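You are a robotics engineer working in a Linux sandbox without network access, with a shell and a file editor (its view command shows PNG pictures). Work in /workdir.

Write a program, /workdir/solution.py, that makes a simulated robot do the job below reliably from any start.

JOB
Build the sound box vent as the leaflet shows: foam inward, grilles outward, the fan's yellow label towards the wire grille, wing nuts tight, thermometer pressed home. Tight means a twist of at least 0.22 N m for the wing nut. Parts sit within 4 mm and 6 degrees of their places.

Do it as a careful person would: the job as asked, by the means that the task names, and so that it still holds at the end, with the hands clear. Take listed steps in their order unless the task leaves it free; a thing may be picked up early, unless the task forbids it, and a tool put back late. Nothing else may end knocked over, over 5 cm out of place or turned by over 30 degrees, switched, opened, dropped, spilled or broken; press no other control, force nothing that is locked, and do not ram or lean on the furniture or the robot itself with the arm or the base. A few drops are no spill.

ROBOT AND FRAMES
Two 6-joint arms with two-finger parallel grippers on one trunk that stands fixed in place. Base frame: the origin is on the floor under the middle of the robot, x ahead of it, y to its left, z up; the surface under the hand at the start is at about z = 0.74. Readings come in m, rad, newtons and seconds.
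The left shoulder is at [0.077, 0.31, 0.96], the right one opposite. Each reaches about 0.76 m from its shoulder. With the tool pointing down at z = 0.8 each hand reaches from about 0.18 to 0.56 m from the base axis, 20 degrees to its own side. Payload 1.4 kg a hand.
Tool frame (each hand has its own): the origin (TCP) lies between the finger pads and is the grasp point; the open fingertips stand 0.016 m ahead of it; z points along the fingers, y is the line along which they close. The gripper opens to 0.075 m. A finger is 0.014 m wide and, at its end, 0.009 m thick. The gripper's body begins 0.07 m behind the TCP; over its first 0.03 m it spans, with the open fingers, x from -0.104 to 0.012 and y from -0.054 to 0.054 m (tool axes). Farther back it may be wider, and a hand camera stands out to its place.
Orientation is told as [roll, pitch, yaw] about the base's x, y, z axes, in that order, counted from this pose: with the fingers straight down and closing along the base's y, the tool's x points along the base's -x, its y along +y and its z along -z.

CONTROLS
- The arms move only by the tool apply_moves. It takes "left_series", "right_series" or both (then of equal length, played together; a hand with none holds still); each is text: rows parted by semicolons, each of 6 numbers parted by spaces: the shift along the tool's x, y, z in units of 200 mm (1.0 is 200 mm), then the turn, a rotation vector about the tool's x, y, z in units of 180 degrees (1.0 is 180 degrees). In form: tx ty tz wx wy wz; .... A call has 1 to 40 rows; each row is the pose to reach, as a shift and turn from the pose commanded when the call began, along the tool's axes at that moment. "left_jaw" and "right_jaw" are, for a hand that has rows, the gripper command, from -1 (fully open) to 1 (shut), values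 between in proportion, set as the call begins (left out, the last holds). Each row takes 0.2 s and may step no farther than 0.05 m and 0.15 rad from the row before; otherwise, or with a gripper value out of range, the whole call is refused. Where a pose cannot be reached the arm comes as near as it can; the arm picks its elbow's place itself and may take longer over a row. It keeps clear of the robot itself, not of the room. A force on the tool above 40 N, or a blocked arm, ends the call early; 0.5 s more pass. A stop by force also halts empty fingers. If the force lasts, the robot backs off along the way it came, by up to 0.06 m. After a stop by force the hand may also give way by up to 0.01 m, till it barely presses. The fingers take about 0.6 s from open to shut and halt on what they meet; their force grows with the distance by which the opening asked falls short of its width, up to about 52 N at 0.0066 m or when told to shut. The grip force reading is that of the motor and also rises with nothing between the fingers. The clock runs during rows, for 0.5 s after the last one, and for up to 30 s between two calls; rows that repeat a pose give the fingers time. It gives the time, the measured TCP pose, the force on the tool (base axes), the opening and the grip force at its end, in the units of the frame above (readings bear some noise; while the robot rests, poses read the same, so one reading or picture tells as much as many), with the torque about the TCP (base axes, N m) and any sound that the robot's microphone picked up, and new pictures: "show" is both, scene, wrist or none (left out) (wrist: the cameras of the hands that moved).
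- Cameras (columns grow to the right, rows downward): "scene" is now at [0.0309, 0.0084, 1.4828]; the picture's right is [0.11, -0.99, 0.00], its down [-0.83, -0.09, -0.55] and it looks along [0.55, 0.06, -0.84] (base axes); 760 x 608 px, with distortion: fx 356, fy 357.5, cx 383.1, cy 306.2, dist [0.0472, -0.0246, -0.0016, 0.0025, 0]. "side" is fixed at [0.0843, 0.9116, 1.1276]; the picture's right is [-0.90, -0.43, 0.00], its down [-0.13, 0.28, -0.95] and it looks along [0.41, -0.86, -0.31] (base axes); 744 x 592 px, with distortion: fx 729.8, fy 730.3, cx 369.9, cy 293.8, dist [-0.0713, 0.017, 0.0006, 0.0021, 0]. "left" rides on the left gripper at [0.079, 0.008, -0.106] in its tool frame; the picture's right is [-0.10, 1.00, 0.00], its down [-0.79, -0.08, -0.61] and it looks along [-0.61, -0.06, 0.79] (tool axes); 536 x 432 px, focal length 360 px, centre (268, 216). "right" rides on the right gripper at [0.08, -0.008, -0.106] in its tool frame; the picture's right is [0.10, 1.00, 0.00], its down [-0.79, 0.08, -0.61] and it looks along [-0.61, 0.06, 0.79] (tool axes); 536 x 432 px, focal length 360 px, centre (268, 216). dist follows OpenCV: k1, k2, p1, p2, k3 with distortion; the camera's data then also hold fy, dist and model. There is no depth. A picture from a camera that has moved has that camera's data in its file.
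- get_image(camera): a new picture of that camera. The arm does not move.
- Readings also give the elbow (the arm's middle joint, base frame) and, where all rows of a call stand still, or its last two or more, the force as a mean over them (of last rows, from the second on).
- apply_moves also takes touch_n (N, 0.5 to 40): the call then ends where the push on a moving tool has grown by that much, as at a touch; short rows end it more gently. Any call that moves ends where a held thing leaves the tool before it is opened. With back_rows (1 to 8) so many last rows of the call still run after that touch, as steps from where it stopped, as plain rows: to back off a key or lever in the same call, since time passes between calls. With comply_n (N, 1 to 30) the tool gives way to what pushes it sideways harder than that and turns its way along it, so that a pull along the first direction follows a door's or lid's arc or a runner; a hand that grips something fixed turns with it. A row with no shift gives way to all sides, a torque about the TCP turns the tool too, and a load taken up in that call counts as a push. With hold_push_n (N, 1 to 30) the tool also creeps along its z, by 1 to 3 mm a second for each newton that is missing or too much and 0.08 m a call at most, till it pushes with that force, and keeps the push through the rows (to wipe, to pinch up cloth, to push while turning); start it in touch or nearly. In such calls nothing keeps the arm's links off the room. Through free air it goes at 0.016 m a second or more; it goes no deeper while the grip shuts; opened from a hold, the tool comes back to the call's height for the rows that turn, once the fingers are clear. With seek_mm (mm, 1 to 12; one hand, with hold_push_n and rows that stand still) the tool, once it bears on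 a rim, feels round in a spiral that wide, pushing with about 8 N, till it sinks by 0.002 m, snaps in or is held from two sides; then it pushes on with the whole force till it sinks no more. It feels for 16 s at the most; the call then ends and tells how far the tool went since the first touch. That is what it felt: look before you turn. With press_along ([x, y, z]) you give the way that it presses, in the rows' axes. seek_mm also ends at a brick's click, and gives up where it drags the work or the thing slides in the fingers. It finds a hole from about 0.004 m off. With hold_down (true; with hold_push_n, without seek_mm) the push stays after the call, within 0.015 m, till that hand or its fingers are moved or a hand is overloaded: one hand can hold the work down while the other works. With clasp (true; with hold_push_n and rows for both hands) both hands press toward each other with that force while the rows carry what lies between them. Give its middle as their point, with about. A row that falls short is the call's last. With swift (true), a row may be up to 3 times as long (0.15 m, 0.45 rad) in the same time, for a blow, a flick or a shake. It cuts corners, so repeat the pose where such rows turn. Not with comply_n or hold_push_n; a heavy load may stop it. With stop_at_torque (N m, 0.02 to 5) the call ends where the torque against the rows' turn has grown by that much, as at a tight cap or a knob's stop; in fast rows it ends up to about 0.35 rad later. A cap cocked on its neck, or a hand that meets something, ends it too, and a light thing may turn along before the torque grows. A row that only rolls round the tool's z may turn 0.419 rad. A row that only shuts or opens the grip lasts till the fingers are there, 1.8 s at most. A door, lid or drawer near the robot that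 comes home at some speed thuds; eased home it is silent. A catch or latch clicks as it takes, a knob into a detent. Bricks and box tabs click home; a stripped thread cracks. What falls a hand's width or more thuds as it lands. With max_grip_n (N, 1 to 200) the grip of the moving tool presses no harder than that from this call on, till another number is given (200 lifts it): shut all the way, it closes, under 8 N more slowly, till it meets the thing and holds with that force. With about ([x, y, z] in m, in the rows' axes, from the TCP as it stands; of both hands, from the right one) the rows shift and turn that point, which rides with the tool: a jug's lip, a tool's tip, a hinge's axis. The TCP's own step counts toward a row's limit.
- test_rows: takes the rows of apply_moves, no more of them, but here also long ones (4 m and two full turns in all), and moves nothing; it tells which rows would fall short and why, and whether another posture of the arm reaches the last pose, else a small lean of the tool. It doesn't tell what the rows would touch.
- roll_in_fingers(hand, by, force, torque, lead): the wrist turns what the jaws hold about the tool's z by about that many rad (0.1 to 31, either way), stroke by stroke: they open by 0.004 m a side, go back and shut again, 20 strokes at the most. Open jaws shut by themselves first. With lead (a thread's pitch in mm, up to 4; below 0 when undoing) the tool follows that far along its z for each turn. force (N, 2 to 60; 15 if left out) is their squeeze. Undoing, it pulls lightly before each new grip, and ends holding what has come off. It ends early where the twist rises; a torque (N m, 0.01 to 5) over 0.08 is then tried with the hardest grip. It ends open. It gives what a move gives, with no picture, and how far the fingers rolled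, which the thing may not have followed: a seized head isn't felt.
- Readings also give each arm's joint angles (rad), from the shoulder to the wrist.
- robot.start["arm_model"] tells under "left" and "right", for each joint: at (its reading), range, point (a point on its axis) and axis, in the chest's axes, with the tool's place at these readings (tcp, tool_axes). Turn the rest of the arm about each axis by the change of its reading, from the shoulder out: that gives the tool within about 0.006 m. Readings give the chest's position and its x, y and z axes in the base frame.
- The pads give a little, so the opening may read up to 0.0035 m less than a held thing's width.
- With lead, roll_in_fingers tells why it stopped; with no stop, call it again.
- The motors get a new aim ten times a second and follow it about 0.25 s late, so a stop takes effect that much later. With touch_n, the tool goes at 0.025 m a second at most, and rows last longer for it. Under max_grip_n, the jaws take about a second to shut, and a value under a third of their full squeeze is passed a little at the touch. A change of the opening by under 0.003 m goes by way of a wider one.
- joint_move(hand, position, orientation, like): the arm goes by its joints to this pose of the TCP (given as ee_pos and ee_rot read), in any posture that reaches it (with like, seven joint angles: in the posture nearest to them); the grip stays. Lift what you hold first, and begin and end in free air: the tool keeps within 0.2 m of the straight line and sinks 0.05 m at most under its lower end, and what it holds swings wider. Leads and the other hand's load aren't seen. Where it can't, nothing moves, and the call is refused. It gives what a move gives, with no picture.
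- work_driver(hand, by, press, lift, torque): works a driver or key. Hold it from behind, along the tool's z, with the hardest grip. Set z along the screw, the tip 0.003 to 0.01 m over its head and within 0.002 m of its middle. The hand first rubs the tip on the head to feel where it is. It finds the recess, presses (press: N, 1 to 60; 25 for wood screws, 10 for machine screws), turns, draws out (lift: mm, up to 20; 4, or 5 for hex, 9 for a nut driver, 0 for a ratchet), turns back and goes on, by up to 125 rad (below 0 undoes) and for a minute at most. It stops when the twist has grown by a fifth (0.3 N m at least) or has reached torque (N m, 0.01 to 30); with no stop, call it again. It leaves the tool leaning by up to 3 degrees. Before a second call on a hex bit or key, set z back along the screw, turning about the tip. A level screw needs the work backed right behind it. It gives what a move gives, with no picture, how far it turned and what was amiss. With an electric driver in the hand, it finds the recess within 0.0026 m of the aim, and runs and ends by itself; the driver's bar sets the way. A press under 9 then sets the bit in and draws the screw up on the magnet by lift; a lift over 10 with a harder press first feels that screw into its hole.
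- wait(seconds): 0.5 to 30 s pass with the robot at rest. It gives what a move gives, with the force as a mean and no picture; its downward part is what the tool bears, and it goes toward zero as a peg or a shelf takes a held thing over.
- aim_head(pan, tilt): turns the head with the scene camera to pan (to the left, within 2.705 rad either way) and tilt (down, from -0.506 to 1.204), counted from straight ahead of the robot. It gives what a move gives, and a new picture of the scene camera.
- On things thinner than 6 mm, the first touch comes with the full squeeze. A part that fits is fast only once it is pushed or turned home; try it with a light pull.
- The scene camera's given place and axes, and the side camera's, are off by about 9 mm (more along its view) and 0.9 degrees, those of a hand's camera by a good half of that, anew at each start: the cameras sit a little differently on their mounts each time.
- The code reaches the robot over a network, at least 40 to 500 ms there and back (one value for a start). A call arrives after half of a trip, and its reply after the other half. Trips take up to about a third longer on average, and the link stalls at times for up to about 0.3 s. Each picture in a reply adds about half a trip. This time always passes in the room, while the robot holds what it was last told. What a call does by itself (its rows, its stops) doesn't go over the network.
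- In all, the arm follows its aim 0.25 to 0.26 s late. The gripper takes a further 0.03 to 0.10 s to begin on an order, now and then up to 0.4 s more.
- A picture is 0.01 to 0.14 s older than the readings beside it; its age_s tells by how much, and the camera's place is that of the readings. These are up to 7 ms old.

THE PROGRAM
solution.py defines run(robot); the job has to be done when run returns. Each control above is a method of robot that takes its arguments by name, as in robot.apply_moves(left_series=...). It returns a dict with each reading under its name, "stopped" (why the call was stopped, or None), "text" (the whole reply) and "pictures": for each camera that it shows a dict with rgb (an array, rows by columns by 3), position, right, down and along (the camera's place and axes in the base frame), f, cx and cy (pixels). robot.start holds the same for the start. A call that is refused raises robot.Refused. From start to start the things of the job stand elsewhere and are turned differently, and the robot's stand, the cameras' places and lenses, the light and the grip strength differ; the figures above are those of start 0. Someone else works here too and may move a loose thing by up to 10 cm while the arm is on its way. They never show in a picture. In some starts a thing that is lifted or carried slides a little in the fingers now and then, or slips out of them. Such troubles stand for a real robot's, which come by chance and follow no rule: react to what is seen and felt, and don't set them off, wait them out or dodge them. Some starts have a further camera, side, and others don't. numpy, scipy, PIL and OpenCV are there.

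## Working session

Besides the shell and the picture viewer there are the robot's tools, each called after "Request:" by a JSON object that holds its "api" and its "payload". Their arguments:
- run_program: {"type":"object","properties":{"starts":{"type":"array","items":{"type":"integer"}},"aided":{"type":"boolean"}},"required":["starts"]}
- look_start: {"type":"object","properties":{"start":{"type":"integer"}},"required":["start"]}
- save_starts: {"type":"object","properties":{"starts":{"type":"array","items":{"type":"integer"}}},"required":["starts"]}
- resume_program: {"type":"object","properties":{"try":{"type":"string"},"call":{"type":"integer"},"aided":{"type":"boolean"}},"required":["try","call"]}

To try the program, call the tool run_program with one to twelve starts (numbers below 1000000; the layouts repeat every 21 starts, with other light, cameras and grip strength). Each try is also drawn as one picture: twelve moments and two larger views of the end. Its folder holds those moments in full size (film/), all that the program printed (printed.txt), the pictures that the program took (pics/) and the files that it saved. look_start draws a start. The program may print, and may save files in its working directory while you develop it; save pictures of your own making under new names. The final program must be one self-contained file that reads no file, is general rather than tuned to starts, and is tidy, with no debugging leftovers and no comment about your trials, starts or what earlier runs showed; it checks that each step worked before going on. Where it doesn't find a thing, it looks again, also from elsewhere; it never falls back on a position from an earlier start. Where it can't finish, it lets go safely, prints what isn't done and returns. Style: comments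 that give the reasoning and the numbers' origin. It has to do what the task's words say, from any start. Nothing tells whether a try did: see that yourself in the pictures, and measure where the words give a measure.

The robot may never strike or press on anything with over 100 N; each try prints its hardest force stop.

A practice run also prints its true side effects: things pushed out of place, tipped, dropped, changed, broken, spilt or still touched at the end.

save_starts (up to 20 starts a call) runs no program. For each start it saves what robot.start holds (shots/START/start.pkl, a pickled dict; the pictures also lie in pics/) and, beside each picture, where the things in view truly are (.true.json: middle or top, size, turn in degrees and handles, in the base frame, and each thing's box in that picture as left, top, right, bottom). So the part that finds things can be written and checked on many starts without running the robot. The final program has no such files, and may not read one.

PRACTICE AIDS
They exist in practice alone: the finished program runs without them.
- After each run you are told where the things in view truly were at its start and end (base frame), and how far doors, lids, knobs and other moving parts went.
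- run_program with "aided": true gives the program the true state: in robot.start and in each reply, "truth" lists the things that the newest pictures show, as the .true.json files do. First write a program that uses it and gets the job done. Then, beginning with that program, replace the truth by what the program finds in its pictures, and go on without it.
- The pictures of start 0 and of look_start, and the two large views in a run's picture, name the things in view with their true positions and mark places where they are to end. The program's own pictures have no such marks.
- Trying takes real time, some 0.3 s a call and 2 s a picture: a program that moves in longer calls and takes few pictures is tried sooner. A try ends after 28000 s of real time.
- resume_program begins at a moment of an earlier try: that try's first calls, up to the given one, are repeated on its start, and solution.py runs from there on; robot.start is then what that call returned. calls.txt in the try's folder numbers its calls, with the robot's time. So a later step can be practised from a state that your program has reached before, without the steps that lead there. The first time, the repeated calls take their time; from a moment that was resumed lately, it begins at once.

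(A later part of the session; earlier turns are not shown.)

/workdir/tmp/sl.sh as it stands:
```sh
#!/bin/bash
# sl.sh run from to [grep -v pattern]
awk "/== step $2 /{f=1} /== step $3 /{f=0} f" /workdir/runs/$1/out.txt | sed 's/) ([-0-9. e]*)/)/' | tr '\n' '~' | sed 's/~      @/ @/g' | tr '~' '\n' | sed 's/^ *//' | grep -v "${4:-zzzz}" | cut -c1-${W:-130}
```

```bash
cd /workdir; W=210 tmp/sl.sh 033_start234 17 21 | cut -c1-210 | head -250
```

```text
== step 17 (0) call 600 cpu 216.62 t 1403.70
plan nut ((right [2.0 0.0 18.6] [0.0 0.0 -1.0] floor323,-50,152)) 3.28 2 0
glance right 0.39 0.50 [-2.1 1.1 0.4] [-0.5 -0.5 0.2] @603
confirm nut 1 0.50 1270.03 0.90 [0.2 -0.2 0.1] [-0.0 -0.0 0.0]
confirm nut 4 0.50 1281.60 0.89 [-0.1 -0.2 0.6] [-0.2 -0.1 0.2]
width 0.0134 0.014 grip off [-1.2 -0.0 -0.7] [-0.1 -0.5 -0.2]
glance right 0.39 0.65 [2.7 1.6 1.6] [0.0 0.1 0.2] @611
confirm nut 1 0.53 1686.09 0.86 [1.1 -0.2 0.5] [0.0 0.3 -0.3]
confirm nut 4 0.69 1714.99 0.86 [1.2 -0.1 0.4] [-0.0 1.2 -1.9]
aim [-0.5 0.3 0.6] [0.1 0.1 -0.3]
down 8.60 [-0.3 0.0 8.6] [-0.1 0.2 -0.0] [-0.3 0.7 6.9]
down 8.61 [-0.8 -3.0 8.6] [-1.4 -0.2 0.7] [-2.3 -0.6 5.3]
glance right 0.42 0.67 [-0.7 2.0 -0.6] [-0.4 -0.1 0.3] @619
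confirm nut 1 0.63 1715.69 0.91 [0.0 0.1 -0.1] [0.2 -0.0 -0.3]
aim [-0.2 -0.7 -0.7] [-0.2 -0.3 0.0]
down 9.53 [0.3 -0.9 9.5] [-0.2 0.0 -0.0] [-1.5 0.4 4.9]
down 9.26 [-2.0 -1.2 9.3] [-0.7 0.8 0.5] [-1.7 -2.2 6.1]
aim [0.9 0.8 0.6] [0.2 0.1 -0.1]
aim [-0.3 0.8 0.0] [0.0 -0.2 0.1]
down 9.33 [0.1 -0.3 9.3] [0.1 0.3 0.1] [-1.2 1.3 10.0]
down 9.19 [0.6 -1.2 9.2] [-1.3 -0.1 0.6] [-2.4 -1.5 8.1]
glance right 0.43 0.68 [-0.1 1.5 0.9] [-0.2 -0.0 -0.1] @634
confirm nut 1 0.60 1729.54 0.90 [-0.2 -0.0 0.2] [-0.1 0.3 -0.2]
aim [0.1 0.3 -0.8] [-0.2 -0.1 0.2]
down 8.86 [-1.0 -0.7 8.9] [-0.2 0.2 -0.2] [0.6 2.7 10.1]
down 8.62 [0.0 -3.1 8.6] [-1.5 -0.1 0.8] [-2.2 -1.1 6.0]
aim [-0.1 -0.9 0.1] [-0.0 -0.1 0.1]
aim [-0.2 -1.0 -0.3] [-0.1 0.0 0.0]
aim [0.1 1.0 -0.3] [0.1 0.2 -0.1]
down 9.05 [0.4 -1.8 9.0] [-0.4 0.0 0.2] [0.6 1.2 8.2]
down 9.10 [-0.0 -2.5 9.1] [-1.5 -0.1 0.2] [-0.4 -1.2 5.4]
glance right 0.42 0.68 [0.3 1.4 0.5] [-0.2 0.0 0.1] @651
confirm nut 1 0.61 1735.51 0.90 [-0.0 -0.0 0.1] [0.0 0.0 -0.2]
aim [0.3 0.4 0.2] [-0.2 0.2 -0.0]
down 8.66 [1.0 -0.9 8.7] [-0.1 0.1 -0.1] [-0.8 1.7 8.8]
down 8.78 [1.6 -2.3 8.8] [-0.9 0.2 1.1] [-1.8 -1.0 5.3]
aim [-0.3 0.2 -0.7] [0.0 0.0 0.0]
down 8.93 [0.3 -1.1 8.9] [-0.2 0.0 0.1] [-0.9 0.8 7.7]
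down 8.96 [-0.0 -2.0 9.0] [-1.3 -0.1 0.1] [-1.8 -2.0 5.6]
TROUBLE the nut does not go home 662
plan nut ((right [1.8 0.1 18.7] [0.0 0.0 -1.0] floor323,-50,132)) 2.37 2 0
glance right 0.51 0.64 [1.5 -1.9 0.6] [0.3 0.0 0.2] @665
confirm nut 1 0.74 1739.61 0.89 [0.1 -0.0 0.0] [-0.1 -0.1 -0.2]
aim [0.5 0.6 0.3] [-0.0 0.1 0.0]
down 9.04 [-0.2 -1.7 9.0] [-0.3 0.1 -0.1] [-0.5 1.7 9.4]
down 1.75 [-1.2 -2.4 1.8] [-1.3 -0.0 0.7] [-2.8 -2.5 2.2]
down 1.59 [-1.1 -2.8 1.6] [-1.5 -0.0 0.7] [-0.7 -0.1 7.3]
twist 0 180.00 176.57 1576.00 [2.0 2.2 0.4] -0.45 0 [1.1 0.8 -0.9] [24.0 -20.0 4.0] 13.40
twist 0 0 4.12 1579.30 [0.9 3.9 1.3] -1.45 0 [1.6 2.2 0.6] [-3.0 1.0 0.0] 55.70
twist 1 180.00 176.17 1583.30 [2.9 2.1 3.7] -2.85 0 [1.2 0.5 -0.3] [33.0 -20.0 6.0] 13.40
twist 1 0 4.12 1586.80 [1.0 4.5 1.6] -0.76 0 [1.7 2.7 -0.7] [-1.0 -2.0 -2.0] 56.30
twist 2 180.00 176.46 1590.90 [3.0 2.2 3.0] -1.55 0 [2.0 0.8 -0.9] [27.0 -17.0 4.0] 13.50
twist 2 0 2.11 1594.30 [0.0 1.8 0.6] 0.91 0 [2.7 1.5 0.4] [-3.0 -5.0 0.0] 55.70
twist 3 180.00 176.29 1598.40 [2.4 2.3 2.0] -1.14 0 [2.4 0.3 1.2] [30.0 -17.0 6.0] 13.40
twist 3 0 4.23 1601.70 [0.3 4.3 1.2] -0.36 0 [2.0 2.6 0.4] [-2.0 -1.0 5.0] 55.70
twist 4 180.00 176.47 1605.50 [2.2 2.3 2.4] -1.36 0 [2.1 -0.1 0.1] [26.0 -23.0 6.0] 13.60
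twist 4 0 4.11 1608.80 [0.8 3.8 0.9] 0.15 0 [2.0 2.9 0.6] [-6.0 1.0 -1.0] 55.50
twist 5 180.00 176.35 1613.50 [2.2 2.3 3.1] -2.15 0 [1.8 0.4 0.0] [28.0 -14.0 5.0] 13.70
twist 5 0 4.17 1616.80 [1.0 3.2 1.8] -0.84 0 [2.4 1.2 0.9] [-7.0 1.0 -1.0] 56.00
twist 6 180.00 176.46 1620.80 [2.9 2.5 3.5] -1.95 0 [2.2 1.3 -1.0] [28.0 -13.0 6.0] 13.30
twist 6 0 4.01 1624.30 [0.1 3.9 1.3] 0.26 0 [1.5 2.4 0.8] [-4.0 -1.0 -2.0] 55.80
twist 7 180.00 176.47 1628.40 [2.2 2.4 2.3] -0.96 0 [1.4 0.7 0.2] [25.0 -12.0 7.0] 13.40
twist 7 0 4.18 1631.70 [1.4 4.7 1.6] -0.27 0 [1.9 1.6 0.3] [-2.0 -4.0 -5.0] 55.80
twist 8 180.00 176.36 1635.70 [2.9 2.3 2.8] -1.25 0 [1.5 1.6 -1.1] [28.0 -9.0 3.0] 13.10
twist 8 0 4.12 1639.00 [0.4 4.2 1.6] -0.05426 0 [1.8 1.8 0.2] [0.0 0.0 -1.0] 55.30
twist 9 180.00 176.64 1643.10 [2.0 2.6 2.5] -0.96 0 [2.9 2.0 0.0] [20.0 -5.0 8.0] 12.70
twist 9 0 4.13 1646.40 [0.4 3.2 0.9] 0.67 0 [2.3 2.5 0.3] [-2.0 -3.0 3.0] 56.40
twist 10 180.00 176.47 1650.50 [2.7 2.5 2.0] -0.95 0 [1.7 0.5 0.1] [27.0 -17.0 5.0] 12.60
glance right 0.51 0.65 [-0.8 -1.5 0.5] [0.6 0.0 0.3] @695
wings 1.76 (0.63 1028.55 1444.92) [-1.2 -0.2 3.1] [0.5 0.1 28.3]
== step 18 (1) call 695 cpu 229.59 t 1654.90
plan nut ((left [-8.2 0.0 19.0] [0.4 0.0 -0.9] floor311,225,-88)) 5.21 2 0
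glance left 0.50 0.54 [-1.4 0.2 3.3] [0.4 0.1 0.4] @698
confirm nut 1 0.82 1057.97 0.90 [0.3 -0.1 0.0] [0.0 -0.0 -0.1]
width 0.0132 0.014 grip off [0.8 0.7 -1.0] [-0.2 0.1 0.0]
glance left 0.54 0.85 [0.4 -1.6 0.4] [0.1 -0.4 0.1] @708
confirm nut 1 0.72 1464.89 0.96 [-0.1 -0.0 0.4] [-0.0 -1.0 -0.0]
aim [-0.4 0.5 -2.4] [-0.4 -0.1 -0.1]
down 1.32 [-0.5 1.2 1.3] [0.1 -0.1 -0.1] [0.7 -0.4 0.4]
down 0.18 [-0.0 1.3 0.2] [0.1 -0.2 0.1] [-2.3 1.6 6.4]
twist 0 180.00 176.30 1704.90 [11.6 -6.2 -2.0] 6.75 0 [-1.3 -0.3 1.3] [12.0 -38.0 6.0] 13.30
twist 0 0 4.06 1708.30 [0.4 9.7 -2.5] 2.34 0 [0.7 0.0 -0.1] [5.0 6.0 0.0] 56.30
twist 1 180.00 177.35 1712.40 [14.6 -5.6 -6.7] 10.69 0 [0.4 -1.6 3.6] [13.0 -8.0 8.0] 12.30
twist 1 0 1.16 1716.10 [0.2 0.6 -2.4] 0.65 0 [2.0 1.0 0.7] [4.0 7.0 -5.0] 56.00
twist 2 180.00 176.63 1720.00 [13.7 -6.3 -4.2] 7.59 0 [-1.7 -0.1 4.0] [13.0 -37.0 4.0] 12.70
twist 2 0 2.11 1723.40 [0.3 3.2 -2.8] 0.57 0 [2.3 0.8 0.2] [3.0 6.0 -2.0] 56.40
twist 3 180.00 176.47 1727.50 [14.2 -6.0 -4.4] 7.55 0 [-2.6 -1.1 3.1] [15.0 -40.0 6.0] 12.90
twist 3 0 3.89 1730.90 [-0.6 8.2 -2.6] -0.39 0 [0.3 -0.2 0.6] [2.0 0.0 -3.0] 56.10
twist 4 180.00 176.11 1735.00 [15.2 -6.2 -2.6] 6.66 0 [-1.0 -0.3 0.5] [12.0 -49.0 6.0] 13.00
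twist 4 0 4.08 1738.50 [-0.0 8.1 -2.7] 0.20 0 [1.3 -1.1 0.4] [8.0 0.0 -1.0] 55.60
twist 5 180.00 176.97 1742.70 [15.7 -5.8 -3.1] 7.22 0 [-0.9 0.6 2.8] [10.0 -49.0 5.0] 12.70
twist 5 0 3.87 1746.00 [-0.9 8.5 -3.0] -0.06046 0 [1.7 -0.2 0.5] [6.0 2.0 -2.0] 56.50
twist 6 180.00 176.45 1750.10 [16.5 -6.6 -3.0] 7.42 0 [-1.4 1.1 0.6] [10.0 -41.0 7.0] 12.70
twist 6 0 3.91 1753.50 [-0.8 9.1 -3.2] 0.30 0 [1.2 0.7 0.9] [4.0 3.0 -2.0] 55.50
twist 7 180.00 176.41 1757.40 [16.7 -6.2 -3.6] 7.90 0 [-1.7 0.3 3.6] [10.0 -39.0 5.0] 12.70
twist 7 0 3.77 1760.70 [-0.4 9.0 -2.3] -0.59 0 [1.6 0.1 0.2] [1.0 4.0 4.0] 56.00
twist 8 180.00 176.06 1764.80 [18.2 -7.3 -1.6] 7.15 0 [-1.7 1.8 0.3] [14.0 -52.0 6.0] 12.90
twist 8 0 3.79 1768.00 [-0.3 9.0 -1.7] -0.69 0 [1.9 0.7 0.1] [2.0 1.0 4.0] 55.50
twist 9 180.00 175.80 1772.10 [18.4 -7.1 -0.2] 6.48 0 [-1.1 1.8 0.6] [20.0 -47.0 6.0] 13.00
twist 9 0 3.92 1775.80 [-0.5 8.7 -2.8] 0.72 0 [1.4 1.4 0.6] [3.0 -2.0 -1.0] 55.90
twist 10 180.00 175.97 1779.90 [20.1 -6.5 -0.9] 7.32 0 [-0.1 2.3 0.3] [15.0 -45.0 3.0] 12.90
glance left 0.59 0.73 [-2.9 -1.6 1.8] [0.1 0.9 -0.0] @737
wings 2.02 (0.56 1454.17 1111.56) [-0.2 1.0 3.0] [0.3 0.2 24.9]
== step 19 (2) call 737 cpu 234.98 t 1784.30
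plan nut ((right [2.0 0.0 18.6] [0.0 0.0 -1.0] table345,25,160) (left [-2.0 0.0 18.6] [0.0 0.0 -1.0] floor456,237,-107)) 8.70 4 0
glance right 0.41 0.58 [-1.1 -0.2 -2.0] [-0.6 -0.3 0.1] @740
confirm nut 1 0.57 1223.59 0.91 [-0.2 -0.2 0.1] [-0.1 -0.0 0.1]
width 0.0134 0.014 grip off [1.0 -1.4 0.6] [0.2 0.3 0.1]
glance right 0.40 0.62 [2.0 2.2 3.4] [-0.4 0.1 0.6] @748
confirm nut 1 0.59 1668.49 0.81 [1.2 -0.2 0.5] [0.0 0.4 -0.1]
down 0.17 [-0.3 -1.6 0.2] [-0.4 0.1 0.2] [0.3 1.0 5.2]
glance right 0.42 0.60 [-1.2 2.2 1.2] [-0.6 -0.0 -0.1] @754
confirm nut 1 0.58 1285.06 0.90 [1.1 1.5 0.0] [-0.0 0.0 -0.3]
lies [0.1 0.1 0.0] [-0.0 0.0 -0.3]
plan nut ((left [0.1 0.0 19.6] [-0.1 0.0 -1.0] floor456,237,-107)) 3.38 2 0
glance left 0.50 0.70 [-0.1 -1.0 0.8] [-0.1 -0.3 0.1] @757
confirm nut 1 0.68 1229.42 0.92 [0.7 0.2 0.1] [-0.0 0.0 0.4]
width 0.0134 0.014 grip off [0.6 -0.4 0.4] [0.0 0.2 -0.2]
glance left 0.50 0.90 [1.1 -2.3 -0.9] [0.7 0.2 -0.3] @765
confirm nut 1 0.69 1586.67 0.82 [-0.5 -0.1 0.2] [-0.0 0.8 -0.0]
aim [0.3 0.4 -0.6] [-0.0 -0.2 0.0]
down 8.42 [0.3 0.0 8.4] [0.2 -0.1 -0.3] [2.0 0.7 9.0]
down 8.42 [-2.3 5.4 8.4] [1.1 -0.1 -0.1] [2.8 -0.1 8.2]
glance left 0.51 0.90 [-0.1 3.1 -0.5] [-0.6 0.3 0.0] @773
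confirm nut 1 0.65 1590.21 0.86 [0.2 0.0 0.1] [0.1 0.1 -0.0]
aim [-0.5 0.7 -1.2] [0.0 0.2 -0.3]
down 8.83 [-1.0 -0.3 8.8] [0.1 -0.1 -0.1] [1.1 0.2 5.5]
down 8.84 [-2.9 4.4 8.8] [0.7 0.2 -0.2] [2.6 1.3 8.5]
aim [-0.3 0.1 -0.3] [-0.1 0.2 0.0]
down 1.89 [1.3 0.4 1.9] [-0.2 -0.0 -0.1] [0.6 -1.0 3.8]
down 1.79 [1.5 0.6 1.8] [-0.2 -0.0 -0.1] [0.5 0.3 6.4]
twist 0 180.00 175.98 1898.70 [2.7 -9.3 -0.8] 0.42 0 [2.9 2.1 0.2] [11.0 -12.0 3.0] 13.40
twist 0 0 4.25 1902.00 [1.2 2.5 -0.5] 0.33 0 [3.7 -0.2 0.3] [-3.0 -4.0 -2.0] 56.40
twist 1 180.00 175.77 1906.00 [5.3 -8.7 -1.5] 0.53 0 [2.4 2.2 0.0] [-2.0 -27.0 3.0] 13.30
twist 1 0 4.49 1909.30 [1.4 1.6 -0.7] 0.27 0 [3.6 -0.5 0.0] [-4.0 -3.0 -2.0] 56.40
twist 2 180.00 175.77 1913.40 [5.1 -8.7 -0.9] -0.17 0 [1.4 2.5 0.3] [3.0 -24.0 4.0] 13.20
twist 2 0 4.36 1916.70 [1.4 1.8 -1.2] 0.57 0 [3.9 -0.7 1.2] [-4.0 -2.0 -3.0] 56.00
twist 3 180.00 175.74 1920.80 [5.1 -8.7 -1.6] 0.13 0 [2.1 1.4 0.0] [2.0 -16.0 2.0] 13.20
twist 3 0 4.50 1924.00 [0.8 1.8 -1.6] 0.66 0 [3.9 0.1 0.0] [-6.0 -4.0 1.0] 55.50
twist 4 180.00 175.78 1928.10 [4.5 -8.6 -2.0] 0.14 0 [1.7 2.8 0.7] [3.0 -19.0 5.0] 12.40
twist 4 0 4.51 1931.40 [1.8 1.8 -0.6] -0.94 0 [4.1 -1.0 0.8] [-5.0 -5.0 1.0] 56.20
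twist 5 180.00 175.85 1935.50 [6.0 -8.4 -0.7] -0.67 0 [1.8 2.2 0.6] [11.0 -33.0 4.0] 12.80
twist 5 0 2.31 1939.00 [0.5 1.0 0.5] -1.21 0 [3.6 -0.5 0.2] [-3.0 -6.0 1.0] 56.00
twist 6 180.00 175.87 1943.10 [4.9 -8.2 0.1] -0.55 0 [1.2 2.8 -0.7] [7.0 -33.0 2.0] 12.30
twist 6 0 4.37 1946.40 [1.1 1.7 -0.5] 0.57 0 [2.9 -0.4 0.4] [-4.0 -1.0 1.0] 56.00
twist 7 180.00 177.74 1950.50 [6.0 -8.2 -1.5] 0.54 0 [1.7 1.2 -0.4] [7.0 -32.0 6.0] 12.60
twist 7 0 4.50 1953.80 [1.2 1.6 -0.8] 0.47 0 [3.6 0.1 0.1] [0.0 -2.0 -1.0] 56.40
twist 8 180.00 175.75 1957.90 [4.9 -8.1 -1.5] 0.36 0 [2.5 2.5 1.0] [1.0 -30.0 3.0] 12.60
twist 8 0 4.37 1961.20 [1.7 1.3 -0.1] -0.62 0 [3.7 -0.3 0.0] [0.0 -4.0 1.0] 55.90
twist 9 180.00 175.96 1965.20 [6.5 -8.0 -0.2] -0.65 0 [0.9 1.9 0.1] [5.0 -33.0 1.0] 12.20
twist 9 0 1.43 1968.70 [0.5 0.2 -1.1] 0.94 0 [3.6 0.6 -0.6] [-3.0 -5.0 -1.0] 55.90
twist 10 180.00 175.78 1972.80 [4.9 -8.6 -2.5] 1.13 0 [2.1 2.0 0.4] [4.0 -27.0 2.0] 12.70
glance left 0.41 0.67 [1.5 -2.6 0.8] [0.7 -0.1 -0.2] @807
wings 2.25 (0.70 1435.76 1325.07) [0.6 -0.4 -0.2] [-0.7 -0.1 25.3]
== step 20 (3) call 807 cpu 248.41 t 1977.00
TROUBLE no way to bring the nut 807
loosened after 0.49 0.50
glance right 0.63 0.49 [-0.0 -0.1 -2.2] [-0.5 -0.6 0.2] @811
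find nut False 2.87 (0.69 1511.05 780.17) 3169 [388.3 -298.8 786.2] [-0.0 -0.0 1.0] 1.00
plan rake nut right 149 -1.95 [388.3 -298.8 786.2] [33.4 -94.1] [0.2 0.3 -0.9] 11.71
glance right 0.59 0.66 [2.7 2.4 -2.8] [-0.3 0.2 -0.1] @813
confirm nut 1 0.42 673.79 0.68 [0.9 0.5 0.0] [0.0 0.0 0.1]
confirm nut 4 0.39 629.52 0.69 [0.7 -0.2 0.1] [0.3 0.3 -3.6]
stroked [4.0 1.2 -1.1] [-2.7 1.6 1.4]
glance right 0.63 0.53 [-1.9 -0.9 -1.7] [-0.5 -0.2 0.2] @820
find nut False 2.71 (0.64 2723.57 1398.68) 3745 [396.6 -316.2 783.4] [0.4 -0.8 -0.5] 26.67
plan rake nut right 16 -1.14 [396.6 -316.2 783.4] [35.6 -75.8] [0.2 0.7 -0.7] 8.01
glance right 0.53 0.67 [-1.8 2.0 -0.9] [0.1 -0.6 -0.3] @822
confirm nut 1 0.53 3108.51 0.92 [-1.3 0.0 -0.1] [-0.0 0.3 -0.1]
confirm nut 4 0.55 3128.59 0.91 [-1.7 0.4 0.0] [-0.0 0.4 0.1]
stroked [1.6 -1.4 -0.9] [-1.9 1.9 0.8]
glance right 0.63 0.57 [0.5 -2.4 -0.6] [-0.0 0.1 0.5] @829
find nut False 2.65 (0.54 1954.73 852.99) 6337 [401.5 -346.7 746.8] [0.8 -0.6 0.0] 51.47
TROUBLE the nut cannot be reached 829
find rack False 3.58 (0.85 26566.88 11340.45) 241 [474.7 379.9 749.7] [0.0 0.0 1.0] 0.97
find tray False 3.33 (0.75 28415.01 12000.32) 12961 [402.3 -214.9 758.6] [0.0 -0.0 1.0] 1.23
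find floor False 2.44 (0.64 56810.97 32852.62) 13249 [390.7 97.3 806.7] [0.0 -0.0 1.0] -87.29
glance right 0.69 0.69 [-0.3 1.0 -0.1] [-0.3 -0.0 0.3] @834
find nut False 2.53 (0.51 2808.80 1199.52) 4105 [399.1 -346.9 746.9] [0.7 -0.7 0.0] 47.73
TROUBLE the nut cannot be reached 834
glance right 0.70 0.66 [0.4 1.0 -2.6] [-0.2 -0.2 0.0] @837
find nut False 2.19 (0.40 2851.71 1219.94) 5041 [399.1 -347.0 746.9] [0.7 -0.7 0.0] 47.34
TROUBLE the nut cannot be reached 837
find rack False 3.59 (0.85 26624.07 11345.75) 241 [474.5 379.8 750.0] [0.0 0.0 1.0] 0.96
find tray False 3.29 (0.73 28412.13 12008.43) 13009 [402.1 -214.7 758.9] [0.0 -0.0 1.0] 1.20
find floor False 2.43 (0.63 57186.55 33558.49) 13297 [390.7 97.3 806.7] [0.0 -0.0 1.0] -87.28
loosened after 0.40 0.42
glance right 0.61 0.40 [-1.3 1.7 -0.6] [-0.6 -0.0 0.3] @842
find nut False 2.12 (0.36 2997.20 1292.24) 6481 [400.9 -346.9 746.4] [0.7 -0.7 -0.0] 46.82
TROUBLE the nut cannot be reached 842
loosened after 0.44 0.48
glance right 0.64 0.48 [0.1 -1.1 0.2] [-0.8 -0.7 -0.4] @845
find nut False 2.43 (0.46 3002.53 1302.30) 4969 [400.2 -346.8 746.7] [0.7 -0.7 0.0] 45.85
TROUBLE the nut cannot be reached 845
find rack False 3.58 (0.85 26591.55 11334.83) 241 [474.7 380.0 749.6] [0.0 0.0 1.0] 1.00
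find tray False 3.28 (0.73 28221.00 11884.82) 13105 [402.4 -214.7 758.9] [0.0 -0.0 1.0] -178.75
find floor False 2.51 (0.64 58279.70 32990.89) 13297 [390.8 97.4 806.5] [0.0 -0.0 1.0] -87.24
glance right 0.65 0.72 [-1.5 0.5 -1.9] [-0.2 -0.2 0.2] @850
find nut False 2.45 (0.46 2981.60 1276.95) 4465 [400.4 -347.0 747.1] [0.7 -0.7 -0.0] 48.31
plan rake nut right 1 0.16 [400.4 -347.0 747.1] [48.6 -13.2] [-0.3 0.1 -1.0] 9.22
glance right 0.59 0.64 [1.1 -1.0 0.1] [-0.1 0.3 0.1] @852
confirm nut 1 0.63 659.43 0.97 [2.7 -0.1 -1.1] [0.0 -1.1 0.0]
stroked [6.0 -57.9 -18.2] [-6.7 -1.4 14.5]
loosened after 0.42 0.41
glance right 0.67 0.42 [-2.1 -0.1 -1.5] [-0.3 -0.1 0.3] @860
find nut False 2.47 (0.47 3115.25 1347.92) 4177 [401.8 -346.7 746.7] [0.7 -0.7 -0.0] 46.74
TROUBLE the nut cannot be reached 860
FAILED 20 Traceback (most recent call last):
File "solution.py", line 2612, in run
try: step()




^^
File "solution.py", line 2440, in nut
self.bring(self.room.things["nut"][k], self.studs("nut", NUT_START, -math.pi), self.start_nut)










^^^^^^^^^^^^^^^^^^^^^^^^^^^^^^^^^^^^^^^^^^^^^^^^^^^^^^^^^^^^^^^^^^^^^^^^^^^^^^^^^^^^
File "solution.py", line 2036, in bring
self.rake(thing)









^^^^^^^
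File "solution.py", line 2174, in rake
raise Trouble(f"the {thing.name} cannot be reached")
<run_path>.Trouble: the nut cannot be reached
```

```bash
cd /workdir; W=150 tmp/sl.sh 033_start234 22 25 | awk 'NR%1==0' | cut -c1-150 | grep -v "^confirm" | head -120
```

```text
== step 22 (2) call 862 cpu 352.70 t 2208.30
glance left 0.51 0.68 [2.0 -0.9 -0.3] [0.2 0.1 -0.1] @864
width 0.0132 0.014 grip off [-0.1 0.1 1.1] [0.3 0.1 -0.2]
twist 10 156.74 155.95 2223.10 [-0.4 -0.5 -0.5] 0.53 0 [1.7 -1.0 1.3] [9.0 -13.0 5.0] 13.20
twist 10 180.00 179.22 2226.80 [0.4 -1.6 -0.2] 0.13 0 [1.3 1.2 -1.9] [-2.0 -26.0 6.0] 13.20
twist 10 0 4.34 2230.10 [2.0 3.3 1.2] -1.52 0 [2.8 -1.2 -0.5] [-5.0 -1.0 2.0] 55.90
twist 11 60.00 59.42 2242.60 [1.1 -3.7 1.0] -0.06554 0 [-2.7 -0.4 -0.1] [5.0 2.0 8.0] 13.10
twist 11 120.00 119.32 2250.50 [3.4 -1.6 0.8] -0.22 0 [2.9 -0.4 0.6] [7.0 -16.0 5.0] 13.10
twist 11 180.00 178.81 2259.20 [6.0 -3.1 1.3] -1.01 0 [5.1 1.5 0.7] [3.0 5.0 12.0] 13.10
twist 11 0 4.47 2262.70 [2.5 2.9 1.4] -0.69 0 [4.4 -1.0 -0.6] [-1.0 1.0 -3.0] 55.00
!! 877 stopped stopped in row 38 (left hand): the torque grew by the amount asked; the commanded pose is now the measured one
twist 12 60.00 57.93 2277.00 [1.4 -2.9 1.0] 0.38 0 [0.1 -0.6 -0.4] [4.0 3.0 2.0] 12.50
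twist 12 59.93 58.08 2278.10 [1.4 -2.5 0.8] 0.57 0 [-4.9 -0.8 0.2] [-2.0 -10.0 19.0] 12.50
twist 12 61.93 59.40 2279.20 [1.3 -2.4 0.7] 0.66 0 [-3.8 -0.2 0.0] [-6.0 -6.0 28.0] 12.50
twist 12 63.93 61.41 2280.20 [1.0 -2.8 0.7] 0.68 0 [-0.7 0.3 -0.1] [-10.0 17.0 28.0] 12.50
twist 12 65.93 63.29 2281.30 [1.4 -2.2 0.9] 0.43 0 [-3.2 -0.5 0.9] [-1.0 -15.0 30.0] 12.50
twist 12 67.93 65.45 2282.40 [1.3 -2.9 0.6] 0.76 0 [-1.1 -0.6 -4.4] [14.0 13.0 32.0] 12.50
twist 12 69.93 67.10 2283.50 [1.1 -2.6 0.6] 0.85 0 [-2.1 -1.4 -3.6] [-6.0 14.0 30.0] 12.50
twist 12 71.93 69.14 2284.60 [1.2 -2.8 0.5] 0.84 0 [-2.8 0.0 -5.9] [9.0 4.0 33.0] 12.50
twist 12 73.93 70.98 2285.60 [1.2 -2.7 0.6] 0.83 0 [-2.4 -1.0 -5.9] [4.0 11.0 30.0] 12.50
twist 12 75.93 72.91 2286.70 [1.3 -2.8 0.8] 0.62 0 [-4.4 -0.5 0.1] [14.0 -3.0 37.0] 12.50
twist 12 77.93 74.60 2287.80 [1.3 -2.3 0.8] 0.61 0 [-3.2 -1.1 -4.4] [0.0 7.0 40.0] 12.50
twist 12 79.93 76.84 2289.00 [1.5 -2.7 1.0] 0.39 0 [-4.4 -0.1 -0.4] [13.0 -7.0 40.0] 12.50
twist 12 81.93 78.54 2290.10 [1.4 -2.3 0.8] 0.58 0 [-2.1 -0.4 -2.7] [-7.0 1.0 37.0] 12.50
twist 12 83.93 80.46 2291.10 [1.5 -2.6 0.9] 0.47 0 [-4.4 -0.5 -0.2] [19.0 0.0 43.0] 12.50
tight 12 83.93 0.43
glance left 0.59 0.85 [3.0 0.4 -0.6] [0.0 0.8 -0.2] @894
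wings 1.69 (0.58 1171.20 1393.95) [-0.4 -0.2 0.9] [0.2 -0.3 27.4]
== step 23 (1) call 894 cpu 355.81 t 2295.30
glance left 0.48 0.75 [-1.8 -0.1 0.8] [-0.2 -0.8 -0.2] @896
width 0.0136 0.014 grip off [-0.5 0.3 -0.9] [-0.1 -0.0 0.1]
twist 10 157.09 156.30 2308.30 [-0.1 -0.1 -0.2] 0.15 0 [3.7 -1.4 -0.2] [-3.0 2.0 9.0] 13.60
twist 10 180.00 178.63 2312.00 [1.2 0.8 2.5] -1.75 0 [1.9 0.0 0.3] [4.0 -19.0 11.0] 13.60
twist 10 0 1.45 2315.80 [1.1 4.4 0.3] 0.11 0 [1.7 0.2 0.2] [1.0 5.0 -4.0] 56.00
twist 11 60.00 57.76 2326.90 [0.8 -6.1 -9.2] 8.60 0 [-1.2 0.8 3.6] [5.0 3.0 11.0] 2.50
TROUBLE the fingers have lost the nut 904
glance left 0.61 0.75 [0.2 -0.1 -0.7] [0.4 -0.3 -0.1] @908
wings 2.95 (0.78 1684.97 990.83) [0.0 -0.7 -0.2] [0.1 -0.5 3.0]
glance left 0.54 0.75 [0.3 -0.9 0.9] [0.1 -0.0 0.3] @910
width 0.0133 0.014 grip off [0.4 -0.3 0.3] [-0.0 -0.2 0.0]
twist 11 58.98 58.27 2345.20 [0.4 -0.5 -0.1] 0.34 0 [-3.1 -2.0 -0.1] [16.0 -11.0 11.0] 13.30
twist 11 118.98 117.96 2353.40 [4.8 1.3 -1.9] 3.79 0 [-0.5 0.2 -0.6] [15.0 -17.0 15.0] 13.30
twist 11 178.98 177.27 2366.10 [9.1 -1.6 2.6] 1.60 0 [-0.4 3.3 -2.7] [7.0 -31.0 9.0] 13.20
twist 11 180.00 178.32 2367.20 [8.6 -2.2 2.8] 1.25 0 [0.4 1.4 -2.4] [13.0 -35.0 3.0] 13.20
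twist 11 0 0.73 2370.90 [-0.1 0.7 -2.9] 2.61 0 [1.1 0.7 1.0] [4.0 3.0 -4.0] 56.30
!! 921 stopped stopped in row 8 (left hand): the held thing left the tool; the commanded pose is now the measured one
TROUBLE stopped in row 8 (left hand): the held thing left the tool; the commanded pose is now the measured one 921
glance left 0.62 0.83 [-1.2 -0.9 0.7] [-0.1 -0.4 -0.6] @928
wings 3.02 (0.81 1760.87 1056.68) [-0.6 -0.3 -0.1] [0.2 0.0 -1.6]
glance left 0.50 0.79 [2.5 1.4 0.4] [0.4 -0.1 0.3] @931
width 0.0135 0.014 grip off [-1.4 -0.5 0.1] [0.1 -0.2 0.4]
twist 12 3.65 3.44 2412.10 [0.9 0.6 -0.4] 0.75 0 [-2.4 -2.2 -1.1] [11.0 -7.0 16.0] 13.50
twist 12 63.65 61.30 2425.20 [5.6 0.2 -6.7] 8.46 0 [-1.8 0.5 2.9] [10.0 20.0 23.0] 12.70
twist 12 65.65 63.18 2426.30 [5.5 0.2 -6.7] 8.46 0 [-2.2 -0.1 2.6] [18.0 17.0 26.0] 12.70
twist 12 67.65 65.57 2427.30 [6.0 0.2 -7.0] 8.94 0 [-2.6 -0.5 3.1] [23.0 2.0 23.0] 12.70
twist 12 69.65 67.59 2428.40 [6.2 0.1 -7.2] 9.14 0 [-2.3 0.2 2.9] [13.0 18.0 23.0] 12.70
twist 12 71.65 69.36 2429.50 [6.2 0.2 -7.2] 9.18 0 [-0.7 0.3 5.6] [22.0 6.0 20.0] 12.70
twist 12 73.65 71.37 2430.60 [6.2 -0.2 -7.3] 9.27 0 [-1.6 0.4 4.4] [6.0 21.0 27.0] 12.70
twist 12 75.65 73.81 2431.70 [6.3 -0.3 -7.5] 9.48 0 [-3.3 0.8 4.0] [10.0 -12.0 25.0] 12.70
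twist 12 77.65 75.58 2432.70 [6.7 0.0 -7.4] 9.56 0 [-2.5 -0.1 3.5] [27.0 -17.0 26.0] 12.70
twist 12 79.65 77.64 2433.80 [6.8 0.1 -7.4] 9.66 0 [-1.6 0.9 4.9] [9.0 2.0 24.0] 12.80
twist 12 81.65 78.84 2434.90 [7.1 0.2 -7.4] 9.73 0 [-0.8 -0.1 5.0] [16.0 14.0 28.0] 12.80
twist 12 83.65 81.68 2435.90 [6.6 -0.2 -7.8] 9.93 0 [-3.9 -0.2 4.1] [25.0 -22.0 30.0] 12.80
twist 12 85.65 82.55 2437.10 [7.1 0.3 -7.6] 9.97 0 [3.5 0.8 7.1] [28.0 8.0 34.0] 12.80
twist 12 87.65 85.57 2438.20 [6.9 -0.2 -7.9] 10.10 0 [-4.0 0.5 3.2] [16.0 -22.0 30.0] 12.80
twist 12 89.65 86.59 2439.30 [7.7 0.4 -7.6] 10.20 0 [1.8 0.1 7.3] [23.0 9.0 35.0] 12.80
twist 12 91.65 89.48 2440.40 [7.3 -0.5 -7.8] 10.27 0 [-3.7 0.5 3.3] [11.0 -29.0 34.0] 12.80
twist 12 93.65 90.40 2441.40 [7.8 0.1 -7.7] 10.31 0 [3.5 0.5 8.2] [33.0 1.0 35.0] 12.80
twist 12 95.65 92.48 2442.50 [7.9 -0.0 -7.7] 10.37 0 [2.2 1.7 7.1] [17.0 11.0 40.0] 12.70
twist 12 97.65 94.49 2443.60 [8.2 0.0 -7.7] 10.43 0 [1.7 -0.2 7.2] [26.0 8.0 39.0] 12.70
twist 12 99.65 96.62 2444.70 [8.6 -0.0 -7.3] 10.24 0 [4.3 -1.1 10.0] [31.0 -5.0 34.0] 12.70
twist 12 101.65 99.29 2445.70 [8.2 -0.6 -7.9] 10.65 0 [-3.9 -0.4 3.8] [21.0 -32.0 34.0] 12.70
twist 12 103.65 100.95 2446.90 [8.7 -0.3 -7.5] 10.49 0 [3.3 -0.4 8.7] [22.0 -5.0 33.0] 12.70
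twist 12 105.65 102.71 2448.00 [8.8 -0.4 -7.4] 10.45 0 [3.3 -1.3 7.7] [27.0 3.0 31.0] 12.80
twist 12 107.65 104.88 2449.00 [9.0 -0.4 -7.3] 10.42 0 [2.9 -0.9 8.3] [22.0 2.0 33.0] 12.60
twist 12 109.65 106.97 2450.10 [9.1 -0.6 -7.5] 10.62 0 [3.4 -0.9 8.8] [25.0 0.0 33.0] 12.60
twist 12 111.65 108.76 2451.20 [9.1 -0.7 -7.5] 10.61 0 [0.9 -0.7 6.6] [31.0 -13.0 33.0] 12.60
twist 12 113.65 110.80 2452.20 [9.2 -0.8 -7.4] 10.59 0 [0.7 0.7 6.6] [20.0 -15.0 33.0] 12.80
twist 12 115.65 112.99 2453.30 [9.1 -0.9 -7.3] 10.50 0 [0.6 -0.5 7.1] [26.0 -35.0 35.0] 12.80
twist 12 117.65 114.91 2454.40 [9.2 -0.9 -7.3] 10.62 0 [1.1 -0.1 5.8] [13.0 -27.0 36.0] 12.80
twist 12 119.65 116.67 2455.50 [9.3 -0.9 -7.3] 10.61 0 [1.6 -0.7 6.3] [19.0 -36.0 38.0] 12.80
twist 12 121.65 119.05 2456.50 [9.5 -1.2 -7.3] 10.70 0 [2.1 0.3 7.0] [17.0 -39.0 40.0] 12.80
twist 12 123.65 120.77 2457.60 [9.5 -1.2 -7.3] 10.72 0 [1.8 -0.9 7.5] [14.0 -40.0 47.0] 12.80
tight 12 123.65 0.47
glance left 0.55 0.83 [-1.8 -2.2 0.1] [-0.7 0.0 -0.1] @971
wings 2.61 (0.69 2526.44 1586.37) [0.4 -0.0 -0.9] [-0.0 -0.0 20.4]
== step 24 (0) call 971 cpu 365.67 t 2461.40
glance right 0.45 0.56 [1.1 -1.8 1.8] [0.3 -0.2 0.1] @974
width 0.0203 0.014 grip off [0.3 -1.5 7.6] [0.8 0.8 0.3]
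TROUBLE the fingers did not get the nut 978
loosened after 0.49 0.50
glance right 0.54 0.49 [-2.1 1.1 3.4] [0.1 1.0 0.3] @982
wings 2.75 (0.68 2107.09 1143.01) [-1.0 -0.0 -0.3] [0.1 0.1 -0.2]
glance right 0.46 0.57 [1.9 -0.8 1.8] [0.4 -0.4 -0.0] @984
width 0.0134 0.014 grip off [-0.1 0.0 2.5] [0.2 0.2 0.0]
twist 10 153.90 153.62 2513.40 [-1.3 -0.1 -0.1] 0.06149 0 [3.5 0.7 0.0] [16.0 11.0 9.0] 13.40
twist 10 180.00 179.64 2517.40 [-2.2 0.2 0.6] -0.57 0 [1.7 1.3 -0.5] [9.0 -12.0 5.0] 13.40
twist 10 0 4.14 2520.90 [-0.2 3.9 -1.2] 1.24 0 [1.6 2.6 0.8] [3.0 1.0 -2.0] 56.20
!! 994 stopped stopped in row 1 (right hand): the torque grew by the amount asked; the commanded pose is now the measured one
twist 11 60.00 0.13 2522.20 [4.3 2.2 -2.5] 1.67 0 [-0.6 -1.2 0.2] [2.0 -8.0 -2.0] 13.50
twist 11 2.13 1.74 2523.30 [0.3 3.0 -2.0] 1.18 0 [-0.5 -3.3 1.5] [3.0 14.0 6.0] 13.50
twist 11 4.13 3.92 2524.40 [0.4 3.0 -2.0] 1.18 0 [-1.4 -3.7 0.2] [-6.0 14.0 6.0] 13.50
twist 11 6.13 6.32 2525.40 [0.3 2.8 -1.9] 1.08 0 [-2.6 -5.6 -0.3] [27.0 -12.0 4.0] 13.50
twist 11 8.13 7.70 2526.50 [1.1 2.8 -1.9] 1.09 0 [-2.1 -4.9 0.2] [-3.0 9.0 7.0] 13.50
twist 11 10.13 9.82 2527.60 [1.6 2.4 -2.1] 1.30 0 [-2.2 -4.1 0.9] [-4.0 9.0 5.0] 13.50
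twist 11 12.13 12.23 2528.70 [1.1 2.2 -2.2] 1.41 0 [-2.5 -3.6 -0.1] [15.0 -10.0 7.0] 13.50
twist 11 14.13 14.23 2529.80 [1.6 2.0 -2.2] 1.41 0 [-3.3 -5.9 -0.1] [16.0 -9.0 3.0] 13.50
twist 11 16.13 15.84 2530.90 [1.5 2.1 -2.2] 1.41 0 [-4.5 -5.0 0.5] [16.0 0.0 7.0] 13.50
twist 11 76.13 75.31 2538.70 [1.8 1.0 -2.3] 1.43 0 [-2.8 -3.7 0.0] [-3.0 13.0 7.0] 13.50
twist 11 136.13 134.72 2547.00 [-0.5 -0.2 -1.1] 0.22 0 [2.7 1.2 1.3] [4.0 8.0 11.0] 13.50
twist 11 180.00 178.74 2553.10 [-1.5 0.8 -0.4] -0.49 0 [2.7 -0.2 1.4] [-3.0 -2.0 11.0] 13.40
twist 11 0 3.64 2556.40 [-0.5 3.6 -0.1] -0.73 0 [1.8 2.7 -0.2] [3.0 6.0 -3.0] 55.90
!! 1007 stopped stopped in row 7 (right hand): the torque grew by the amount asked; the commanded pose is now the measured one
twist 12 60.00 1.86 2558.70 [3.7 1.9 0.1] -0.38 0 [0.2 0.7 0.0] [0.0 0.0 -12.0] 20.40
twist 12 3.86 2.15 2559.80 [1.2 2.0 0.4] -0.68 0 [-2.5 -4.6 -0.8] [-1.0 -4.0 15.0] 20.40
twist 12 5.86 3.41 2560.90 [1.0 2.3 0.5] -0.79 0 [-2.5 -4.3 -0.2] [-1.0 -6.0 17.0] 20.40
twist 12 7.86 5.64 2562.00 [0.7 2.2 0.5] -0.80 0 [-3.2 -2.9 0.0] [-1.0 -6.0 16.0] 20.30
twist 12 9.86 7.53 2563.10 [0.5 2.2 0.3] -0.59 0 [-2.9 -3.2 0.1] [5.0 -14.0 8.0] 20.30
twist 12 11.86 9.94 2564.20 [-0.1 1.7 0.3] -0.59 0 [-2.7 -3.5 0.0] [-7.0 3.0 -11.0] 19.90
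twist 12 13.86 12.45 2565.20 [-0.3 2.0 0.2] -0.50 0 [-2.9 -2.9 0.2] [2.0 -11.0 -3.0] 19.50
```

```bash
cd /workdir; W=150 tmp/sl.sh 033_start239 17 20 | cut -c1-150 | grep -v "^confirm\|^aim\|^find" | head -120
```

```text
== step 17 (0) call 583 cpu 231.20 t 1340.80
plan nut ((right [2.0 0.0 18.6] [0.0 0.0 -1.0] floor326,-162,110)) 3.33 2 0
loosened after 0.47 0.47
glance right 0.54 0.47 [-0.5 0.6 -0.9] [-0.3 -0.3 0.1] @586
width 0.0135 0.014 grip off [-0.3 0.8 -0.1] [-0.0 -0.1 -0.2]
glance right 0.53 0.60 [0.4 1.2 -0.4] [0.4 0.2 0.0] @594
down 7.10 [0.3 1.0 7.1] [-0.1 0.1 0.3] [-1.4 0.5 6.0]
down 0.20 [-0.9 0.4 0.2] [-0.4 -1.0 -0.0] [-1.9 -0.6 3.0]
twist 0 180.00 176.73 1389.50 [-3.2 3.8 -0.7] 0.72 0 [2.1 -0.5 0.2] [9.0 -14.0 5.0] 13.50
twist 0 0 3.61 1392.80 [-0.5 3.7 -0.1] 0.10 0 [2.3 1.3 -0.1] [-3.0 0.0 -3.0] 55.70
twist 1 180.00 176.91 1396.80 [-2.9 3.7 -0.3] 0.22 0 [1.5 -0.1 -0.4] [5.0 -11.0 2.0] 13.80
twist 1 0 3.61 1400.00 [-0.4 4.9 -0.2] 0.05348 0 [2.3 0.4 0.1] [-1.0 1.0 0.0] 55.60
twist 2 180.00 176.73 1404.00 [-3.1 3.7 -0.5] 0.42 0 [0.5 0.5 0.6] [4.0 -12.0 6.0] 13.30
twist 2 0 3.61 1407.70 [-0.7 3.0 0.1] -0.24 0 [2.7 1.1 -1.4] [-7.0 4.0 -4.0] 56.20
twist 3 180.00 178.36 1411.60 [-2.9 3.4 0.7] -0.67 0 [1.8 -1.2 -0.1] [8.0 -13.0 6.0] 13.40
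twist 3 0 3.61 1415.00 [-0.2 3.8 -0.3] 0.30 0 [1.7 0.9 -0.5] [-3.0 -2.0 5.0] 55.40
twist 4 180.00 176.98 1418.90 [-2.7 3.5 -0.5] 0.33 0 [1.8 0.2 -0.3] [1.0 -12.0 2.0] 13.50
twist 4 0 3.73 1422.10 [-0.8 3.8 -0.1] -0.11 0 [2.7 1.2 -0.1] [-5.0 2.0 0.0] 56.50
twist 5 180.00 178.23 1426.20 [-3.3 3.9 -0.5] 0.41 0 [2.5 -0.7 0.8] [8.0 -15.0 8.0] 13.30
twist 5 0 3.72 1429.50 [-0.3 3.9 -0.4] 0.31 0 [2.6 1.0 0.3] [-6.0 0.0 0.0] 56.40
twist 6 180.00 176.85 1433.50 [-2.6 3.4 0.1] -0.38 0 [1.5 -0.1 -0.4] [2.0 -9.0 4.0] 13.40
twist 6 0 3.73 1436.80 [-0.9 3.3 -0.2] -0.14 0 [2.0 1.2 0.9] [-3.0 2.0 -3.0] 55.80
twist 7 180.00 176.75 1440.60 [-2.1 3.4 -0.5] 0.31 0 [1.5 -0.3 -0.2] [2.0 -9.0 2.0] 12.60
twist 7 0 3.61 1443.80 [-0.3 4.0 0.1] -0.29 0 [1.5 0.4 -0.3] [-3.0 -2.0 0.0] 56.10
twist 8 180.00 176.68 1447.70 [-2.9 3.7 -0.1] 0.11 0 [1.7 -0.1 0.1] [3.0 -17.0 5.0] 12.40
twist 8 0 3.50 1450.90 [-0.7 3.5 -0.1] 0.07427 0 [2.8 1.3 0.7] [-5.0 -3.0 -1.0] 56.10
twist 9 180.00 176.84 1454.90 [-3.5 3.9 -0.4] 0.31 0 [1.2 -0.5 0.5] [0.0 -16.0 5.0] 12.70
twist 9 0 1.49 1458.30 [-0.8 1.6 -0.1] 0.0931 0 [2.2 0.8 0.9] [-4.0 1.0 0.0] 55.90
twist 10 180.00 178.12 1462.40 [-3.3 3.7 -0.4] 0.32 0 [2.4 -0.7 1.1] [-1.0 -20.0 8.0] 12.30
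glance right 0.56 0.63 [1.3 -2.4 -0.2] [0.0 0.0 0.0] @627
wings 2.28 (0.70 1362.32 1235.28) [-0.2 -0.3 1.2] [0.0 0.2 23.5]
== step 18 (1) call 627 cpu 237.20 t 1466.20
plan nut ((right [-0.1 0.0 19.6] [0.1 0.0 -1.0] floor472,-162,110)) 3.43 2 0
glance right 0.47 0.70 [-0.7 3.0 -1.4] [-0.3 -0.1 -0.0] @629
width 0.0132 0.014 grip off [6.7 2.5 1.0] [0.0 1.4 -0.4]
glance right 0.45 0.65 [0.8 -0.5 0.3] [0.3 0.3 0.2] @638
TROUBLE the nut does not show in the fingers 638
plan nut ((right [-6.6 0.0 17.7] [0.1 0.0 -1.0] floor472,-163,110)) 2.45 2 0
glance right 0.45 0.67 [-2.2 0.6 1.6] [-0.1 0.2 -0.1] @641
TROUBLE the nut does not show in the fingers 641
plan nut ((right [-6.6 0.0 17.7] [0.1 -0.0 -1.0] floor472,-163,110)) 2.45 2 0
glance right 0.43 0.68 [0.7 0.3 -0.2] [0.1 0.4 0.3] @646
TROUBLE the nut does not show in the fingers 646
plan nut ((right [-6.6 -0.0 17.7] [0.1 0.0 -1.0] floor472,-163,110)) 2.45 2 0
glance right 0.43 0.68 [-2.1 -1.8 -0.1] [0.5 0.1 -0.2] @649
TROUBLE the nut does not show in the fingers 649
plan nut ((right [-6.6 0.0 17.7] [0.1 -0.0 -1.0] floor472,-163,110)) 2.45 2 0
glance right 0.44 0.68 [0.8 -1.5 -0.3] [0.5 0.4 0.2] @654
TROUBLE the nut does not show in the fingers 654
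plan nut ((right [-6.6 -0.0 17.7] [0.1 0.0 -1.0] floor472,-163,110)) 2.45 2 0
glance right 0.45 0.69 [-2.3 -0.2 0.0] [0.0 0.1 -0.2] @657
TROUBLE the nut does not show in the fingers 657
plan nut ((right [-6.6 0.0 17.7] [0.1 -0.0 -1.0] floor472,-163,110)) 2.45 2 0
glance right 0.46 0.69 [0.6 -0.5 -0.3] [0.3 0.3 0.2] @662
TROUBLE the nut does not show in the fingers 662
FAILED 18 ^^^^^^^^^^^^^^^^^^^^^^^^^^^^^^^^^^^^^^^^^^^^^^^^^^^^^^^^^^^^^^^^^^^^^^^^^^^^^^^^^^^
File "solution.py", line 2026, in bring
(finish or self.put)(arm, seat)




















^^^^^^^^^^^
File "solution.py", line 2443, in start_nut
self.lower(arm, seat)










^^^^^^^^^^^
File "solution.py", line 1813, in lower
look(arm)




^^^^^
File "solution.py", line 1804, in look
if self.sight_held(arm, hand).share < 0.3 and seat.depth and hand is (eye or arm):















^^^^^^^^^^^
File "solution.py", line 1695, in sight_held
raise Trouble(f"the {thing.name} does not show in the fingers")
<run_path>.Trouble: the nut does not show in the fingers
```

```bash
cd /workdir; export OMP_NUM_THREADS=1 OPENBLAS_NUM_THREADS=1; cat dev/see.py; python dev/see.py 033_start234 4 3 611:190,190,350,350 619:190,190,350,350 634:190,190,350,350 665:190,190,350,350 765:190,190,350,350 773:190,190,350,350
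```

```text
# see.py run scale cols n[:x0,y0,x1,y1] ...  overlays of snapshots
exec(open('/workdir/dev/lib.py').read())
ims=[];sc=float(sys.argv[2])
for a in sys.argv[4:]:
    p=a.split(':'); r=sys.argv[1]
    if '/' in p[0]: r,p[0]=p[0].split('/')
    job,pic,arm=load_snap(r,int(p[0])); im=draw(job.world,pic,job.room.at_rest()+(arm.fingers if arm else []),sc)
    if arm: im=flip(im)
    if len(p)>1: x0,y0,x1,y1=[int(int(v)*sc) for v in p[1].split(',')]; im=im[y0:y1,x0:x1].copy()
    cv2.putText(im,p[0],(4,16),0,.6,(0,0,255),2); ims.append(im)
sheet(ims,int(sys.argv[3]),'/workdir/tmp/a.png')
```

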